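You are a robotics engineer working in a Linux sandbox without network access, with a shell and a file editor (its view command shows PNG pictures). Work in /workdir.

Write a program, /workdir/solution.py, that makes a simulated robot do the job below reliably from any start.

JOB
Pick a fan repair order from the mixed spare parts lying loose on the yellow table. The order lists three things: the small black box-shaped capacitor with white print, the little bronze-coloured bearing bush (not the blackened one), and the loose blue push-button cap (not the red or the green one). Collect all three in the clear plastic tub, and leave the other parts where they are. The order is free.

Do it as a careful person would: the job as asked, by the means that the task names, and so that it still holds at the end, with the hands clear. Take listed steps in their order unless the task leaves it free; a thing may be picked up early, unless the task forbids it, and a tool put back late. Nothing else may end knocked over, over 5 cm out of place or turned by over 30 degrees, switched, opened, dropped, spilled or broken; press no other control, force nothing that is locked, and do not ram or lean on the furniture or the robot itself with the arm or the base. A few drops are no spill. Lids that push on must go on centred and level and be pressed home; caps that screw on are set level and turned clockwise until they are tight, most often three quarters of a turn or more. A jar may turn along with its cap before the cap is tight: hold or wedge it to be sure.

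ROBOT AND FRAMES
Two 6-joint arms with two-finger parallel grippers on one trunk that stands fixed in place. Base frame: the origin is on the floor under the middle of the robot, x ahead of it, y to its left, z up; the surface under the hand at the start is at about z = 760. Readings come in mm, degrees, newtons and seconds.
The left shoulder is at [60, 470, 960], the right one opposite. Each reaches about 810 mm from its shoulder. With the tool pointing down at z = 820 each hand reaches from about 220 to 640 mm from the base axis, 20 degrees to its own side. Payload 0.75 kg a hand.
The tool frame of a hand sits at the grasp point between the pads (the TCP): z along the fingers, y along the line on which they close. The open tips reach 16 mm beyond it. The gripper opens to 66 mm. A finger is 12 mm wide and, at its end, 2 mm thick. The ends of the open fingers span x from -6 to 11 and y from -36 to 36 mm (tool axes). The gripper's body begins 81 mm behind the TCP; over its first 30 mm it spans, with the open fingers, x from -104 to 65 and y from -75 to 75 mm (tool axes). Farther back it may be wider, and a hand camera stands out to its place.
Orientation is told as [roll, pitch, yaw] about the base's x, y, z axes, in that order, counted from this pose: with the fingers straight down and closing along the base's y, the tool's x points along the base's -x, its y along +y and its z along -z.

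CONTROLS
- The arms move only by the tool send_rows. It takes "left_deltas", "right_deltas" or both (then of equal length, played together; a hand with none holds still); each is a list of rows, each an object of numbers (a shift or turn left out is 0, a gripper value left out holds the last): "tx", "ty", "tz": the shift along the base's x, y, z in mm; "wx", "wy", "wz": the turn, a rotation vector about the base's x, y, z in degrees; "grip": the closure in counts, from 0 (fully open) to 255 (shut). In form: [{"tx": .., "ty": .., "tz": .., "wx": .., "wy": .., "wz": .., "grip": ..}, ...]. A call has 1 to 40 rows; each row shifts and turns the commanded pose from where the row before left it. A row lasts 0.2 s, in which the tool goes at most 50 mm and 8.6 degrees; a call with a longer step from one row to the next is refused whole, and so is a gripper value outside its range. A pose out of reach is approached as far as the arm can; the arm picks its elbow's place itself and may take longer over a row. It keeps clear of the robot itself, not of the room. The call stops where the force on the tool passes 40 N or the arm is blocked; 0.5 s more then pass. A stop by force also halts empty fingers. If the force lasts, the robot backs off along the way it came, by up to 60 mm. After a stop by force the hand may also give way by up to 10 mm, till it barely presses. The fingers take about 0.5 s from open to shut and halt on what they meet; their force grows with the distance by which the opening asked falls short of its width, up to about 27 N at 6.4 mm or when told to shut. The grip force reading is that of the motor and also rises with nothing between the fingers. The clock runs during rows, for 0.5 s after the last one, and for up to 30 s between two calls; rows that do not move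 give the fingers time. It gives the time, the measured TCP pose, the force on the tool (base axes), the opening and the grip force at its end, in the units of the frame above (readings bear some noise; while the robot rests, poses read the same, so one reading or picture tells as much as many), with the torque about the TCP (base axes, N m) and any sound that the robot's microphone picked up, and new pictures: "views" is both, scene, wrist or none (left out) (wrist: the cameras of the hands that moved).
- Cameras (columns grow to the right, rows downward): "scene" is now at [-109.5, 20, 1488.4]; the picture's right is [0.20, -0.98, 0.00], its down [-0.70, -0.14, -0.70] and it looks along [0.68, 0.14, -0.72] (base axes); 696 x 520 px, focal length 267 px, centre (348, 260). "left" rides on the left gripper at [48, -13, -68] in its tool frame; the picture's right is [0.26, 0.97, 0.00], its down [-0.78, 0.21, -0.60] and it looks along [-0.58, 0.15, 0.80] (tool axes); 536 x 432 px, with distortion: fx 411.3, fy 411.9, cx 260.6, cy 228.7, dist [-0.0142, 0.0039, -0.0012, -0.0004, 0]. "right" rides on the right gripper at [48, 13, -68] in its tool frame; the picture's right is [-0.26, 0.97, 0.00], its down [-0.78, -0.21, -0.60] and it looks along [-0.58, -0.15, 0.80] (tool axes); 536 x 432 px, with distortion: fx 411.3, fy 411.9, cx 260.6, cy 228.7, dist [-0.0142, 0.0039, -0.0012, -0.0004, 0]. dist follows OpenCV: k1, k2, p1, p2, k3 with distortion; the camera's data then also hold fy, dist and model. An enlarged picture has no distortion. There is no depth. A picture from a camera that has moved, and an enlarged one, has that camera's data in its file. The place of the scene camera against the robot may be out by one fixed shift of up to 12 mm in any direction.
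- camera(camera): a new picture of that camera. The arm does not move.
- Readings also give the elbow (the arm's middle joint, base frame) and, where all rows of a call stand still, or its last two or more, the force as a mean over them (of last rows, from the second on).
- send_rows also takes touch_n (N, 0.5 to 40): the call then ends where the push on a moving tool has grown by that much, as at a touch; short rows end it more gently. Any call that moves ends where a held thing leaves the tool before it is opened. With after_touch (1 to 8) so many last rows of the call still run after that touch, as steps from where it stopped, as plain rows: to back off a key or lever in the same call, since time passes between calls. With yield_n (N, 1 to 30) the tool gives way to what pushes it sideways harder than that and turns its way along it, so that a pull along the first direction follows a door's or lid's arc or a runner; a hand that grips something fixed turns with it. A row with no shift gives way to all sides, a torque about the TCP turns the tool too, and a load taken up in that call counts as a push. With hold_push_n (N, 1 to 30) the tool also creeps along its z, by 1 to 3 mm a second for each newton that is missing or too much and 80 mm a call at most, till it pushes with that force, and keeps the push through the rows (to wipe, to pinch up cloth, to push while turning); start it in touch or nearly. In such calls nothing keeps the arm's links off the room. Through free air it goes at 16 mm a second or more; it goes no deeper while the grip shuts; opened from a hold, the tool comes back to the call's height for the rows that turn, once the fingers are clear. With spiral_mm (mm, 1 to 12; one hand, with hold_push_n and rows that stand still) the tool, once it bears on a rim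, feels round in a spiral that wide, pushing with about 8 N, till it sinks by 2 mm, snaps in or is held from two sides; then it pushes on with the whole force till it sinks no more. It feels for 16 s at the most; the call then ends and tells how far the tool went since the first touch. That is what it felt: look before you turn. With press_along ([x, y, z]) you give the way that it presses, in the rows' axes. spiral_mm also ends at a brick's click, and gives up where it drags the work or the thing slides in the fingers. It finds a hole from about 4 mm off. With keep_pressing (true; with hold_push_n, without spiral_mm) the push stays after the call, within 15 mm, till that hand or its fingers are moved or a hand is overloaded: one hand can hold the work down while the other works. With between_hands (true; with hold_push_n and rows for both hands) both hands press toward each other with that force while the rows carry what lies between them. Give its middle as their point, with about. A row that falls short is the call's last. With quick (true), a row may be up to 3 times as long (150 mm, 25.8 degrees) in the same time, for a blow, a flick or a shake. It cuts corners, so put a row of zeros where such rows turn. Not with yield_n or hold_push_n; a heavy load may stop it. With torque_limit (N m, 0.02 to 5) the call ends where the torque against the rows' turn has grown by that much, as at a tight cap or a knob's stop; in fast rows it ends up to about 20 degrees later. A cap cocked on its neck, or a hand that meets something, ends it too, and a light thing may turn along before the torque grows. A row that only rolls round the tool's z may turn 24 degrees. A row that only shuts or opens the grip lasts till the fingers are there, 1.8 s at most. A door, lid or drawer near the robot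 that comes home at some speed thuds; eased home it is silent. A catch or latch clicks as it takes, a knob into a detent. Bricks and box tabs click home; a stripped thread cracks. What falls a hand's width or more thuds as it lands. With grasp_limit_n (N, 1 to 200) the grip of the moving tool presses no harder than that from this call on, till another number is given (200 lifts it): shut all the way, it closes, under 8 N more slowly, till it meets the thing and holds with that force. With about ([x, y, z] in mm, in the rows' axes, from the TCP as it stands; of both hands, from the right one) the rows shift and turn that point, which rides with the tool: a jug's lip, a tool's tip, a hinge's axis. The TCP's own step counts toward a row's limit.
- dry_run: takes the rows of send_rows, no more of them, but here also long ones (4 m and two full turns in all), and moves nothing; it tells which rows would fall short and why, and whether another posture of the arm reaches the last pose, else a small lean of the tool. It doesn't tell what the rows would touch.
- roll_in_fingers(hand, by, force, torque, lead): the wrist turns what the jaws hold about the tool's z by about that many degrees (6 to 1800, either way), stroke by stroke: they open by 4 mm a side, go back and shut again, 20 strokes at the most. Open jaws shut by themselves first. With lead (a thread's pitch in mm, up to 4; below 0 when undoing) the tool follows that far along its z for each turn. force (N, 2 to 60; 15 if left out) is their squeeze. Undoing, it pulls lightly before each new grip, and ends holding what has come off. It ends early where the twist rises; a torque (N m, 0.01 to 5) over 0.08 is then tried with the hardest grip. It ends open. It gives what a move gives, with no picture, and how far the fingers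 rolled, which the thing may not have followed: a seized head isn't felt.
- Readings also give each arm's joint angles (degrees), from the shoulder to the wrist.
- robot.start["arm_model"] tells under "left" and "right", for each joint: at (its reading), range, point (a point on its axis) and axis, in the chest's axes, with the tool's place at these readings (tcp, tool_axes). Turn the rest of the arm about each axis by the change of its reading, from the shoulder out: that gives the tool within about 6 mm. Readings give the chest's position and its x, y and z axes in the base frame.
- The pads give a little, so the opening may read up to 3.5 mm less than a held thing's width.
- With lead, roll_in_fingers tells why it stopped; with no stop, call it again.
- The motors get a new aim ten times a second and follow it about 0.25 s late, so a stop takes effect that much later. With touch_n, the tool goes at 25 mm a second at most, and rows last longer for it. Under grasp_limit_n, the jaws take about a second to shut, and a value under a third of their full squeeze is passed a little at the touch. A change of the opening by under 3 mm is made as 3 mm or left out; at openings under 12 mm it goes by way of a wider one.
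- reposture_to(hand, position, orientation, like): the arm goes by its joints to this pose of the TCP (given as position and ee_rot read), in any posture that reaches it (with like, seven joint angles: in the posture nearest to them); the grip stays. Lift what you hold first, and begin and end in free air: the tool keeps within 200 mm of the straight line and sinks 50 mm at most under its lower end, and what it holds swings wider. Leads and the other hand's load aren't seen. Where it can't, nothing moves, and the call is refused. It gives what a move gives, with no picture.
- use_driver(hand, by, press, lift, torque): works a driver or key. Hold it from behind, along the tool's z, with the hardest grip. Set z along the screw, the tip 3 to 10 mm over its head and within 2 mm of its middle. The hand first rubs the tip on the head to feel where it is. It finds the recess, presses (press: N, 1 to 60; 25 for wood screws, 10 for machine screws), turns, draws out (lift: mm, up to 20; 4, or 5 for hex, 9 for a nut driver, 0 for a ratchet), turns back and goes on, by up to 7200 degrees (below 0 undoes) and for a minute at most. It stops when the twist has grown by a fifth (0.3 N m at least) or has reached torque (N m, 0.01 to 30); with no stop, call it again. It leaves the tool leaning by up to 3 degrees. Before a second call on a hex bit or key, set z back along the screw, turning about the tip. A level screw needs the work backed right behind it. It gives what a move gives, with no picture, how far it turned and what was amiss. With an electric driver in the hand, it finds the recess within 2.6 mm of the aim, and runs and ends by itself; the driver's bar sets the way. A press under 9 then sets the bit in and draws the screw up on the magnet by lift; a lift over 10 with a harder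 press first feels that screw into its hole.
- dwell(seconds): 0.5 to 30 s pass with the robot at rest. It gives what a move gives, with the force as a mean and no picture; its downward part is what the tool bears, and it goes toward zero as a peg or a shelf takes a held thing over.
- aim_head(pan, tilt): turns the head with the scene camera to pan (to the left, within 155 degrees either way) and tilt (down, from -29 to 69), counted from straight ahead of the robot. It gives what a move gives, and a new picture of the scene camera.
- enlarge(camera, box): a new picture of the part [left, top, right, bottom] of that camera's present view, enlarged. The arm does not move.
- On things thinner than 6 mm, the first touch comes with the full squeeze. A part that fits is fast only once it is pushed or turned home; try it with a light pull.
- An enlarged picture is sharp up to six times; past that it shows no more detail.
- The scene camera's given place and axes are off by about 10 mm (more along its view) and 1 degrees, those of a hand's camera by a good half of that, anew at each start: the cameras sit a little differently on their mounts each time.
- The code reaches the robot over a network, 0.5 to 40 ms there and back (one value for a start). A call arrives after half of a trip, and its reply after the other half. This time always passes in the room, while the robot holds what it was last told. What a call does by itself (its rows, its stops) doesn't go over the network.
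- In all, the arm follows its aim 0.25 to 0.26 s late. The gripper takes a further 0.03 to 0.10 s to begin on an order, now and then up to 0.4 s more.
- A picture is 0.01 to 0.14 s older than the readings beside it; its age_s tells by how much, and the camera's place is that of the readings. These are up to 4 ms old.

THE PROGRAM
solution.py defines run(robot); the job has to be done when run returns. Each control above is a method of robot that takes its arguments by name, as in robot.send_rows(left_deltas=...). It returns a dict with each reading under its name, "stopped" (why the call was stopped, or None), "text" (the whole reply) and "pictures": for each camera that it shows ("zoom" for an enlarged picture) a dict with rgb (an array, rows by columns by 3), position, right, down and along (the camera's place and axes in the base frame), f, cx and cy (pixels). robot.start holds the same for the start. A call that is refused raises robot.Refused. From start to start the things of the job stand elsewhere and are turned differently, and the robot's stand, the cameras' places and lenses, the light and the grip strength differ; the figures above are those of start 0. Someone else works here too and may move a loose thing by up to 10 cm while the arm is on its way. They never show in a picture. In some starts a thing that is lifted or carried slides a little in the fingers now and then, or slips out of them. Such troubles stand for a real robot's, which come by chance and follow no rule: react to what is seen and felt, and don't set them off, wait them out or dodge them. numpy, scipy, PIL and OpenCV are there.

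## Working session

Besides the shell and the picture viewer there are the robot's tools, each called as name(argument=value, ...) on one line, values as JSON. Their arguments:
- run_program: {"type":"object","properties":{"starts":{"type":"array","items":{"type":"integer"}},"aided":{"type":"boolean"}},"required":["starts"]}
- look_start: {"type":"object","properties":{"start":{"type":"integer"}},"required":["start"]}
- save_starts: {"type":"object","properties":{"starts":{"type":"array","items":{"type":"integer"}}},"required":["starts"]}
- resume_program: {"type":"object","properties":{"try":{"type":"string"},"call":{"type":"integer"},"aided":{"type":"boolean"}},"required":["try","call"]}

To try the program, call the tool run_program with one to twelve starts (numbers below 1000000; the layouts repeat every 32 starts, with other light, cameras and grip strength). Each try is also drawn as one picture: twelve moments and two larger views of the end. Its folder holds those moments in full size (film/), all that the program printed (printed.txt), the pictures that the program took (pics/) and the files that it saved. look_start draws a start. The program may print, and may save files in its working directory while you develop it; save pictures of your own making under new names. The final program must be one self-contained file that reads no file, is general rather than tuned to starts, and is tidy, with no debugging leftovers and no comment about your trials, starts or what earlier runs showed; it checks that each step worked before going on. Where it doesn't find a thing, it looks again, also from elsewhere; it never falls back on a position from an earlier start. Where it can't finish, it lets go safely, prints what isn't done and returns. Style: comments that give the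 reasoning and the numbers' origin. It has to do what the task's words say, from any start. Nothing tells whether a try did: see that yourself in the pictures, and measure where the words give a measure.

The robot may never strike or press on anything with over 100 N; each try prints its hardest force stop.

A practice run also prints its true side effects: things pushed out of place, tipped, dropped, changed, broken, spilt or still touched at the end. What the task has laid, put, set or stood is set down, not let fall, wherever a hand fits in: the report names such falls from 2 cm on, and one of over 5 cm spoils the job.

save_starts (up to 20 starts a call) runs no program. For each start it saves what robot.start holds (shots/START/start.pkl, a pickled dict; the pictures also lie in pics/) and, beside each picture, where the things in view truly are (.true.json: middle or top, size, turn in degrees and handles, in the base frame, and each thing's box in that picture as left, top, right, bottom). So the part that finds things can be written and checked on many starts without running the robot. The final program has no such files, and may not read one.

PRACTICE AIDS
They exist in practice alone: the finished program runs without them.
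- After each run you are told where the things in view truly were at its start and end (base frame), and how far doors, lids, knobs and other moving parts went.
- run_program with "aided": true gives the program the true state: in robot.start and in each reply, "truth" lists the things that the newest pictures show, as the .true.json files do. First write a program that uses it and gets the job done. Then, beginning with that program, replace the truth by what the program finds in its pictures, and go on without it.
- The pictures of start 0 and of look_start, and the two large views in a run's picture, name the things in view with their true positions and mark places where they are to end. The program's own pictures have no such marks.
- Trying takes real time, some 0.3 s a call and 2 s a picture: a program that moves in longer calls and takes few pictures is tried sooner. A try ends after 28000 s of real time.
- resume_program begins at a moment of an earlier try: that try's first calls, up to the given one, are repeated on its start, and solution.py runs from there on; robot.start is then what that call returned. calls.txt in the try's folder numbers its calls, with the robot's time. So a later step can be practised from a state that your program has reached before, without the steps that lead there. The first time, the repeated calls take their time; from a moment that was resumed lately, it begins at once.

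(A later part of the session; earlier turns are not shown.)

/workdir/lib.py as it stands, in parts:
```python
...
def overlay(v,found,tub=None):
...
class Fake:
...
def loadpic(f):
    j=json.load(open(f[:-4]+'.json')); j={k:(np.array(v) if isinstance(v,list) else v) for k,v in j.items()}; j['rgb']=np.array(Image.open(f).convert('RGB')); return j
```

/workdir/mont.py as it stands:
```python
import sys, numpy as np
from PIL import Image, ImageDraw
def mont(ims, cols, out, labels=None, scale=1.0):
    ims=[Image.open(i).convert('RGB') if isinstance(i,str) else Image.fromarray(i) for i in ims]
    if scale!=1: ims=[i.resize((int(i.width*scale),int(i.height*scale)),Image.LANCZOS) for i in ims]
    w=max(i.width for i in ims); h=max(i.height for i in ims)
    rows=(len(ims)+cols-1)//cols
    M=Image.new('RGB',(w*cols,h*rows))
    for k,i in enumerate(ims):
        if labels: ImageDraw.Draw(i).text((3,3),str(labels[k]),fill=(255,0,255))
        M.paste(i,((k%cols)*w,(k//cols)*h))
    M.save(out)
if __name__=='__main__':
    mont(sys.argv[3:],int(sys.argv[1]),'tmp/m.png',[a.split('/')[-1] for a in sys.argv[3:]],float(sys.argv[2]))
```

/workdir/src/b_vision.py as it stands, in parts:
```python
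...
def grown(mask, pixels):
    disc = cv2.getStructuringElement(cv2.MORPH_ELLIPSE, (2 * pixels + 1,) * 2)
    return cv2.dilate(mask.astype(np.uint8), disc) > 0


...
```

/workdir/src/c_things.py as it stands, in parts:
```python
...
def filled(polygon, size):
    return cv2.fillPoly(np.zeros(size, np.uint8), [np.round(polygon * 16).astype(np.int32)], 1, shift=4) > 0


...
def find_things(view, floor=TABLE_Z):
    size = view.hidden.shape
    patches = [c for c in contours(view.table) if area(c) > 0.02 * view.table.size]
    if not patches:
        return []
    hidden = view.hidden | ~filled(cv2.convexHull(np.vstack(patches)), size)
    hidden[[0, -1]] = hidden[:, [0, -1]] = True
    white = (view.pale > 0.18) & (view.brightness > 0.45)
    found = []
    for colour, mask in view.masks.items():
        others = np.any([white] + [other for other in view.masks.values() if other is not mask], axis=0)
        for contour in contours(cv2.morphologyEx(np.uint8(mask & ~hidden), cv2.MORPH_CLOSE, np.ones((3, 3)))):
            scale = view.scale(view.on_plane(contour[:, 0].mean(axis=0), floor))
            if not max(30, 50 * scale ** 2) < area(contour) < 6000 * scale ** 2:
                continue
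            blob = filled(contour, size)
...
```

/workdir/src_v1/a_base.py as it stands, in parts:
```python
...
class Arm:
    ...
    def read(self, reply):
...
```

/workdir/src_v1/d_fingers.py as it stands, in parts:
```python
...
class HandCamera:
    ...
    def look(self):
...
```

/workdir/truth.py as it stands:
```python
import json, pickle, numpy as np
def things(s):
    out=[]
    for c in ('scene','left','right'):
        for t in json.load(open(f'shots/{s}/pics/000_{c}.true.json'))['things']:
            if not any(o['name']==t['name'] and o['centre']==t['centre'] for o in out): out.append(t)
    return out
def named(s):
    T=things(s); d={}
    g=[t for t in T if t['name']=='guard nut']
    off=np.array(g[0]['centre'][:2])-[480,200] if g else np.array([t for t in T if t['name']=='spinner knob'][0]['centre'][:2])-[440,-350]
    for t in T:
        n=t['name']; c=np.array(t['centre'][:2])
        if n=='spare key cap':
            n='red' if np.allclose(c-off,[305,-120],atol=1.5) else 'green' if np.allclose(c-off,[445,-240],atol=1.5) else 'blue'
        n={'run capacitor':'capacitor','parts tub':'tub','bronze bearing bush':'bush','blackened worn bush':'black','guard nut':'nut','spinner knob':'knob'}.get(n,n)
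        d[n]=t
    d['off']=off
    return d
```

View /workdir/tmp/m.png

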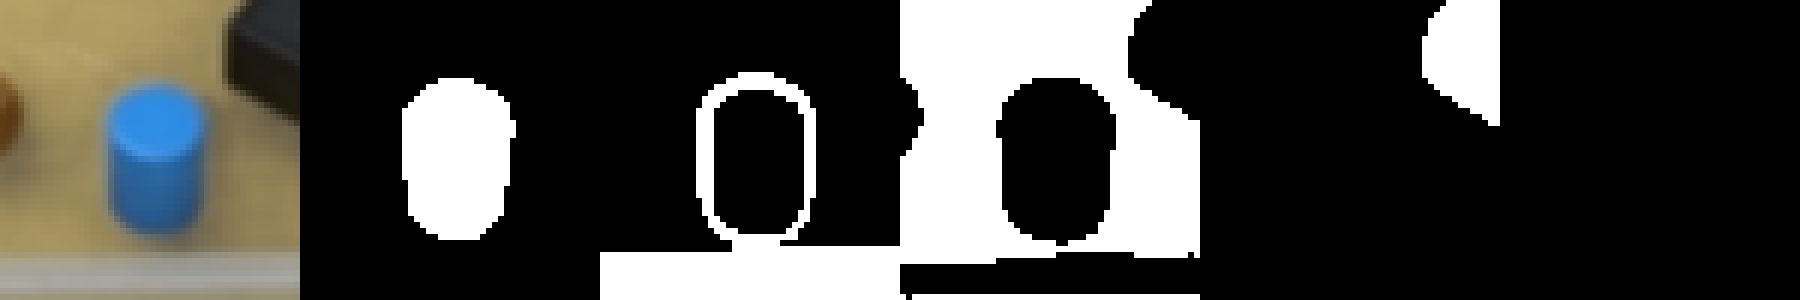

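```bash
cd /workdir && python3 - <<'EOF'
import re
s=open('src/c_things.py').read()
s=s.replace("white = (view.pale > 0.18) & (view.brightness > 0.45)","white = (view.pale > 0.18) & (view.brightness > 0.45) & ~grown(view.masks[\"blue\"], 2)")
open('src/c_things.py','w').write(s)
EOF
cat > t9.py <<'EOF'
exec(open('lib.py').read())
ims=[]
def wrist(d,side,k,w):
    st=pickle.load(open(f"shots/{d.split('start')[1]}/start.pkl",'rb')); R=Fake(st); a=Arm(R,side); 
    c=HandCamera(R,a); p0=st['pictures'][side]; A0=np.array([p0['right'],p0['down'],p0['along']])@a.rot; P0=(p0['position']-a.tip)@a.rot
    p=loadpic(sorted(glob.glob(f'runs/{d}/pics/*{side}.png'))[k]); a.rot=np.array([p['right'],p['down'],p['along']]).T@A0; a.tip=p['position']-a.rot@P0; a.width=w; c.trust=1
    R.next={'pictures':{side:p}}; v=c.look(); return v
v=wrist('008_start4','right',1,66)
f=find_things(v,761); print([(t.name,t.at,t.yaw,t.match) for t in f]); print(named(4)['capacitor'])
sl=np.s_[0:200,160:400]
white=(v.pale>0.18)&(v.brightness>0.45)
ims=[cv2.resize(overlay(v,[t for t in f if t.name=='capacitor'])[sl],None,fx=2,fy=2)]
for k in (v.masks['dark'],white,v.table): ims.append(cv2.resize(np.dstack([np.uint8(k[sl])*255]*3),None,fx=2,fy=2,interpolation=0))
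mont(ims,4,'tmp/m.png')
EOF
python3 t9.py
```

```text
[('knob', array([ 259. , -396.9,  761. ]), np.float64(0.0), np.float64(0.8262869694027881)), ('bronze bush', array([313.6,  88.7, 761. ]), np.float64(0.0), np.float64(0.8195488721804511)), ('capacitor', array([ 260.6, -402.7,  761. ]), np.float64(21.387464856323593), np.float64(0.7240172943957205)), ('red cap', array([ 314.3, -215.9,  761. ]), np.float64(88.1341735588558), np.float64(0.650245423931352)), ('red cap', array([ 314.6, -219.3,  761. ]), np.float64(0.0), np.float64(0.648392776024878))]
{'name': 'run capacitor', 'centre': [263.0, -404.0, 767.0], 'size': [37.0, 35.0, 15.0], 'yaw': -152.0, 'tilt': 0, 'foot_top_z': [760.0, 775.0], 'box': [401, 239, 418, 254]}
```

View /workdir/tmp/m.png

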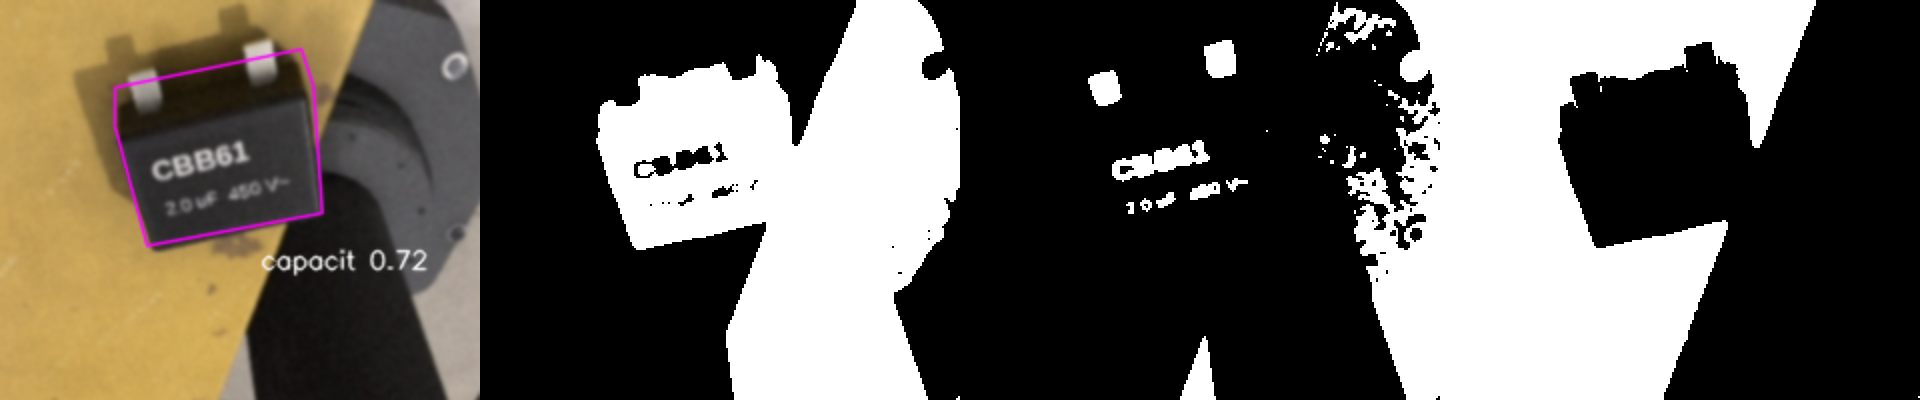

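```bash
cd /workdir && python3 - <<'EOF'
s=open('src/c_things.py').read()
s=s.replace("hidden = view.hidden | ~filled(cv2.convexHull(np.vstack(patches)), size)","hidden = view.hidden | grown(~filled(cv2.convexHull(np.vstack(patches)), size), 2)")
open('src/c_things.py','w').write(s)
EOF
python3 t8.py | cut -c1-170; sed -n 1,95p runs/008_start5/log.txt | cut -c1-190
```

```text
007_start0 0.5 0.5 tub 0.67 [-2.  9.] capac:0.95 blue :0.94 knob:0.90 blue *:0.88 red c:0.85 green:0.84 capac:0.81 bronz:0.81 green*:0.77 red c*:0.74 black:0.59
008_start2 0.5 0.5 tub 0.48 [  7. -14.] bronz:0.95 knob:0.94 green:0.90 green*:0.86 blue *:0.86 red c:0.82 capac:0.80 guard:0.75 red c*:0.75 bronz:0.70
008_start3 0.5 0.5 tub 0.67 [-23.   1.] red c:0.93 green:0.91 guard:0.91 capac:0.85 bronz:0.81 capac:0.80 capac*:0.80 knob:0.79 knob:0.79 capac*:0.78 capac*:0.78 black:0.
008_start5 0.5 0.5 tub 0.54 [-2. 21.] knob:0.95 blue :0.93 capac:0.92 red c:0.89 bronz:0.89 green:0.89 blue *:0.84 green*:0.81 guard:0.78 black:0.78 knob:0.77
008_start6 0.4 0.5 tub 0.58 [16. 12.] guard:0.95 blue :0.94 capac:0.92 blue *:0.88 bronz:0.86 red c:0.86 green:0.84 green*:0.81 black:0.75 red c*:0.75 black:0.72 black:0.
008_start7 0.5 0.5 tub 0.52 [10.  6.] capac:0.96 knob:0.94 bronz:0.92 red c:0.91 blue :0.90 blue *:0.87 green:0.87 green*:0.81
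008_start1 0.7 0.5 tub 0.50 [ 9. 23.] blue :0.94 knob:0.94 capac:0.93 bronz:0.91 red c:0.89 blue *:0.86 capac*:0.79 red c*:0.77 capac:0.77 capac*:0.72 knob:0.68
008_start4 0.2 0.5 tub 0.69 [-6.  9.] blue :0.94 guard:0.92 red c:0.91 bronz:0.87 green:0.87 green*:0.79 black:0.72 black:0.71
008_start1 1 [394.8 -67.7 847.2] capac:0.90 capac*:0.84 [405.1 -76.2 761. ] 110.12523246104095
008_start6 1 [ 337.9 -184.7  848.9] bronz:0.91 blue :0.91 capac:0.89 blue *:0.87 capac*:0.78 capac*:0.59 [351.6 126.1 761. ] 0.0
008_start1 2 [407.2 -74.8 813. ] capac:0.91 capac*:0.81 [406.4 -77.  761. ] 110.42752703960811
008_start6 2 [ 325.  -177.9  813.4] blue :0.92 capac:0.89 blue *:0.84 capac*:0.79 capac*:0.79 [386.1 -27.9 761. ] 0.0
008_start1 3 [410.3 -78.8 772.3] capac:0.89 capac*:0.82 [407.1 -78.3 761. ] 110.30453930352795
008_start6 3 [ 325.8 -177.   780.7] capac:0.87 capac*:0.83 blue *:0.62 blue :0.60 [ 326.4 -181.2  761. ] 161.89875087494642
008_start4 1 [ 272.  -420.3  851.3] capac:0.94 bronz:0.82 red c*:0.65 red c:0.65 [ 260.3 -401.8  761. ] 26.23661009902985
008_start9 -1 [390.4 -38.6 762.9] green:0.87 blue :0.87 capac:0.60 [ 543.8 -249.1  761. ] 0.0
  calib left [ 50.  -15.6 -73.1] 1.0
  calib right [ 55.4  16.1 -71.1] 1.0
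== stand_clear
 l jump [330. 400. 990.] -> [330.2 398.9 983.4] err [ 0.2 -1.1 -6.6] w65.9 sq0.2 F [12.5 -3.8  4.3]
 r jump [ 330. -400.  990.] -> [ 330.8 -398.3  982.9] err [ 0.8  1.7 -7.1] w65.9 sq0.1 F [12.7  4.2  4.1]
== survey
   #1 ['red cap [ 254.6 -156.2  760.3] y0 m0.91', 'green c [ 397.  -275.6  759.3] y0 m0.90', 'knob [ 391.8 -385.8  759.6] y0 m0.94', 'capacit [ 417.5 -231.9  760.3] y99 m0.92']
   #2 ['red cap [ 254.6 -156.5  759.8] y0 m0.90', 'blue ca [337.2  28.9 762.4] y0 m0.93', 'green c [ 397.1 -275.6  759.2] y0 m0.89', 'bronze  [340.1 113.8 760.1] y0 m0.88', 'blacken [271.  1
   #3 ['blue ca [337.2  28.9 762.5] y0 m0.94', 'bronze  [339.7 113.7 761. ] y0 m0.93', 'blacken [271.4 149.4 757.3] y0 m0.82', 'guard n [426.2 171.6 759.7] y0 m0.95']
   tub [429. -63. 760.] y12 m0.39 
== pick capacitor
  plan left c17 at [420.7 -23.9 760. ] yaw -79 lean 15 open 44 room 8.2
  plan right c4 at [432.3 -78.7 760. ] yaw 46 lean 0 open 44 room 12.0
  plan None
  plan right c4 at [ 417.1 -231.9  760. ] yaw 10 lean 0 open 55 room 9.0
 r go [ 392.5 -236.1  890. ] 9.7 0 -> [ 392.8 -237.1  889.1] err [ 0.3 -1.  -0.9] w65.9 sq0.2 F [-12.3  -8.4  -1. ]
 r go [ 399.9 -234.9  850. ] -> [ 400.4 -235.6  849.4] err [ 0.6 -0.7 -0.6] w65.9 sq0.1 F [2.6 2.7 5.5]
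   #4 ['green c [ 394.3 -288.5  757.8] y0 m0.95', 'capacit [ 419.1 -247.1  757.5] y98 m0.88']
  plan right c5 at [ 417.1 -231.9  760. ] yaw 8 lean 0 open 55 room 9.0
      . [ 400.4 -235.4  847.7] w55.1 F [-2.4 -1.4  3.4] lead [-0.  -0.4  0.1 -0.  -0.1 -0.1]
 r open_to 55.0 -> [ 400.4 -235.4  847.7] err  w55.1 sq0.0 F [-2.4 -1.4  3.4]
 r go [ 419.1 -247.1  815. ] 7.9 0 -> [ 420.6 -246.1  815.7] err [1.5 1.  0.7] w55.1 sq0.0 F [-13.5  -7.3   2.2]
   #5 ['green c [ 393.9 -287.1  760.2] y0 m0.93', 'capacit [ 425.6 -249.   745.7] y97 m0.88']
   #6 ['red cap [ 254.5 -156.5  760.1] y0 m0.88', 'green c [ 396.8 -275.7  759. ] y0 m0.88', 'knob [ 390.9 -384.8  760.8] y0 m0.94', 'capacit [ 417.4 -233.7  760.7] y98 m0.90']
   tub [429. -63. 760.] y12 m0.34 
 r go [ 425.6 -249.   769.7] -> [ 424.9 -248.7  768.9] err [-0.6  0.3 -0.8] w55.1 sq0.0 F [2.7 2.8 4.6]
   #7 ['green c [ 393.3 -287.5  759.5] y0 m0.95', 'capacit [ 418.  -246.7  754.9] y97 m0.86 ODD']
      . [ 419.  -247.4  768.2] w55.1 F [2.4 0.9 3.7] lead [ 0.2 -0.3  0.  -0.1  0.4  0.1]
      . [ 418.2 -246.7  768.1] w55.1 F [2.8 1.4 3.8] lead [ 0.3 -0.3  0.  -0.1  0.5  0.2]
 r nudge [ 418.  -246.7  778.9] -> [ 418.2 -246.7  768.1] err [  0.2   0.  -10.8] w55.1 sq0.1 F [2.8 1.4 3.8]
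   #8 ['green c [ 393.4 -287.7  760.3] y0 m0.94', 'capacit [ 418.1 -246.6  759.1] y97 m0.90']
 r nudge [ 418.1 -246.6  767.1] -> [ 418.2 -246.7  768.1] err [ 0.1 -0.2  1. ] w55.1 sq0.1 F [2.8 1.4 3.8]
      . [ 417.3 -247.1  766.6] w55.1 F [2.7 0.4 4.1] lead [ 0.2 -0.2 -0.  -0.1  0.2  0.2]
      . [ 415.9 -246.9  764. ] w55.1 F [1.7 1.1 5. ] lead [ 0.1 -0.3 -0.  -0.1  0.  -0. ]
      . [ 416.  -246.9  762.6] w55.1 F [2.2 0.7 4.5] lead [ 0.1 -0.2 -0.  -0.1 -0.  -0. ]
      . [ 416.  -246.9  761.6] w54.8 F [ 1.4  1.1 10.3] lead [ 0.1 -0.1 -0.  -0.1 -0.1  0.1]
      . [ 416.1 -246.8  761.5] w54.8 F [-1.  -0.3 11.6] lead [ 0.1  0.2 -0.1 -0.1 -0.2  0.1]
      . [ 416.1 -246.8  761.6] w54.8 F [-2.5 -1.8  3.1] lead [ 0.1 -0.8 -0.1 -0.1 -0.3  0.1]
 r touch_down 745.1 -> [ 416.1 -246.8  761.6] err  w54.8 sq0.0 F [-2.5 -1.8  3.1]
      . [ 416.2 -246.8  761.6] w36.5 F [-1.5 -1.9  1.3] lead [ 0.1 -0.9 -0.   0.1 -0.3 -0.1]
 r go [ 414.8 -247.   819.6] -> [ 415.  -247.1  818.6] err [ 0.3 -0.1 -1. ] w36.5 sq12.6 F [-0.6 -1.3 -9.4]
== deliver
  plan left c18 at [420.7 -23.9 760. ] yaw -79 lean 15 open 46 room 7.7
  plan right c4 at [432.3 -78.7 760. ] yaw 46 lean 0 open 46 room 11.5
 r go [431.3 -95.5 821. ] 46.4 0 -> [431.1 -97.  817.5] err [-0.2 -1.5 -3.5] w36.5 sq12.4 F [-15.8 -16.9  -0.1]
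   tub [436.  -79.2 766. ] y8 m0.54 9
 r go [439.3 -94.8 796. ] -> [438.7 -94.  794.6] err [-0.6  0.8 -1.4] w36.5 sq12.9 F [-16.  -14.7   2.7]
   tub [436.  -79.2 766. ] y8 m0.63 10
      . [439.3 -95.6 780.6] w36.5 F [-11.4  -9.9   2.8] lead [-0.2 -0.3 -0.6  0.1 -0.5  0.1]
 r nudge [439.3 -94.8 782. ] -> [439.3 -95.6 780.6] err [ 0.  -0.8 -1.4] w36.5 sq12.6 F [-11.4  -9.9   2.8]
      . [439.7 -95.3 777.7] w36.5 F [-10.8 -10.1   3.6] lead [-0.2 -0.3 -0.6  0.1 -0.2  0.1]
      . [439.8 -95.5 776. ] w36.5 F [-11.8 -11.5   3.3] lead [-0.2 -0.3 -0.5  0.1 -0.4  0.1]
      . [440.3 -95.2 774.5] w36.5 F [-10.5  -9.8   4. ] lead [-0.1 -0.3 -0.5  0.1 -0.3  0. ]
      . [441.4 -94.9 773.1] w36.5 F [-3.7 -3.3  4.1] lead [-0.1 -0.3 -0.4  0.1 -0.2  0.2]
      . [441.8 -94.6 772.2] w36.5 F [-3.5 -3.9  4.2] lead [-0.1 -0.2 -0.4  0.1 -0.2  0.2]
      . [441.5 -94.6 769.1] w36.5 F [-3.4 -3.5  4.4] lead [-0.1 -0.2 -0.5  0.1  0.   0.2]
      . [442.1 -94.3 766.8] w36.5 F [-0.9 -0.8  4.7] lead [-0.1 -0.3 -0.4  0.1  0.2  0.1]
      . [442.1 -94.3 766.4] w36.5 F [-6.  -5.   7.2] lead [-0.1 -0.1 -0.5  0.1  0.   0.1]
      . [442.6 -93.7 766.4] w36.5 F [ 0.4 -0.1  6.4] lead [-0.1  0.1 -0.5  0.1  0.   0.1]
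      . [442.6 -93.8 766.3] w36.5 F [3.7 2.1 3. ] lead [-0.1 -0.7 -0.5  0.1  0.1  0.1]
 r touch_down 752.0 -> [442.6 -93.8 766.3] err  w36.5 sq12.8 F [3.7 2.1 3. ]
      . [441.9 -93.1 766.4] w45.4 F [-10.9  -8.2   1.3] lead [-0.1 -0.7 -0.5 -0.1  0.   0.3]
 r open_to 45.5 -> [441.9 -93.1 766.4] err  w45.4 sq0.1 F [-10.9  -8.2   1.3]
 r go [ 433.3 -102.2  846. ] -> [ 432.4 -102.4  845.5] err [-1.  -0.2 -0.5] w45.4 sq0.0 F [-0.7 -2.  -9.2]
== stand_clear
 r go [ 401.6 -191.7  930. ] -> [ 401.5 -189.4  928.7] err [-0.2  2.2 -1.3] w45.4 sq0.1 F [13.1 12.4 -0.9]
 r go [ 330. -400.  990.] 0 0 -> [ 329.1 -398.1  991.6] err [-0.9  1.9  1.6] w45.4 sq0.0 F [13.   4.2  2.4]
 r jump [ 330. -400.  990.] -> [ 329.2 -399.4  990.3] err [-0.8  0.6  0.3] w45.4 sq0.0 F [0.5 1.1 7. ]
      . [ 329.5 -399.4  989.6] w65.9 F [-1.5  0.3  2.5] lead [-0.1  0.  -0.1  0.   0.1  0.2]
 r open_to 66 -> [ 329.5 -399.4  989.6] err  w65.9 sq0.0 F [-1.5  0.3  2.5]
== survey
   #11 ['red cap [ 254.5 -156.2  760.5] y0 m0.92', 'green c [ 397.4 -275.7  759. ] y0 m0.90', 'knob [ 391.9 -385.8  759.6] y0 m0.95']
   #12 ['red cap [ 254.6 -156.6  759.7] y0 m0.88', 'blue ca [337.1  28.9 762.5] y0 m0.93', 'green c [ 397.  -275.6  759.4] y0 m0.89', 'bronze  [340.  113.8 760.3] y0 m0.88', 'blacken [271.  
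   #13 ['blue ca [337.2  28.9 762.4] y0 m0.94', 'bronze  [339.8 113.7 760.7] y0 m0.92', 'blacken [271.2 149.3 757.4] y0 m0.81', 'guard n [427.2 170.8 758.6] y0 m0.95']
   tub [429. -63. 760.] y12 m0.39 
== pick bronze bush
  plan left c10 at [424.  -39.5 760. ] yaw -79 lean 25 open 22 room 12.5
  plan right c5 at [408.4 -42.9 760. ] yaw 26 lean 5 open 22 room 11.8
  plan left c0 at [339.8 113.7 760. ] yaw -52 lean 0 open 33 room 32.9
  plan right c12 at [339.8 113.7 760. ] yaw 64 lean 25 open 33 room 21.7
 l go [325.4 118.7 890. ] -51.8 0 -> [325.  118.1 889. ] err [-0.4 -0.6 -1. ] w65.9 sq0.1 F [-8.4 13.  -2.8]
 l go [330.  112.8 850. ] -> [329.  112.2 848.1] err [-1.  -0.6 -1.9] w65.9 sq0.0 F [ 1.7 -3.1  4.4]
   #14 ['blue ca [336.3  21.9 765.4] y0 m0.86', 'bronze  [341.5 102.5 763.3] y0 m0.93', 'capacit [432.7 -79.6 763.6] y138 m0.91', 'guard n [432.4 155.6 752.7] y0 m0.85']
  plan left c0 at [339.8 113.7 760. ] yaw -52 lean 0 open 33 room 32.9
      . [328.8 112.7 845.8] w32.9 F [ 2.4 -4.4  4.5] lead [-0.2 -0.5 -0.1  0.   0.2 -0.3]
 l open_to 33.0 -> [328.8 112.7 845.8] err  w32.9 sq0.1 F [ 2.4 -4.4  4.5]
 l go [341.5 102.5 815. ] -51.8 0 -> [340.8 101.3 813.7] err [-0.8 -1.1 -1.3] w32.9 sq0.0 F [-9.  12.1  3. ]
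   #15 ['bronze  [344.4 101.3 760.8] y0 m0.96', 'knob [404.8 148.4 776.3] y0 m0.86']
   #16 ['blue ca [336.7  28.8 763. ] y0 m0.96', 'bronze  [339.8 113.8 761. ] y0 m0.95', 'blacken [271.  149.  758.2] y0 m0.82', 'capacit [443.7 -77.5 762.1] y138 m0.84']
   tub [429. -63. 760.] y12 m0.36 
 l go [344.4 101.3 780.8] -> [343.6 102.  780.1] err [-0.8  0.6 -0.7] w32.9 sq0.0 F [ 2.2 -4.   5.9]
   #17 ['bronze  [345.3 101.4 762.2] y0 m0.96']
      . [344.5 101.5 768.4] w32.9 F [ 0.6 -0.3  5.4] lead [-0.2 -0.3 -0.2 -0.  -0.2 -0.1]
 l nudge [345.3 101.4 770.2] -> [344.5 101.5 768.4] err [-0.7  0.1 -1.8] w32.9 sq0.0 F [ 0.6 -0.3  5.4]
      . [344.6 101.3 767.1] w32.9 F [ 1.  -3.3  5.8] lead [-0.2 -0.1 -0.2 -0.  -0.2 -0.2]
```

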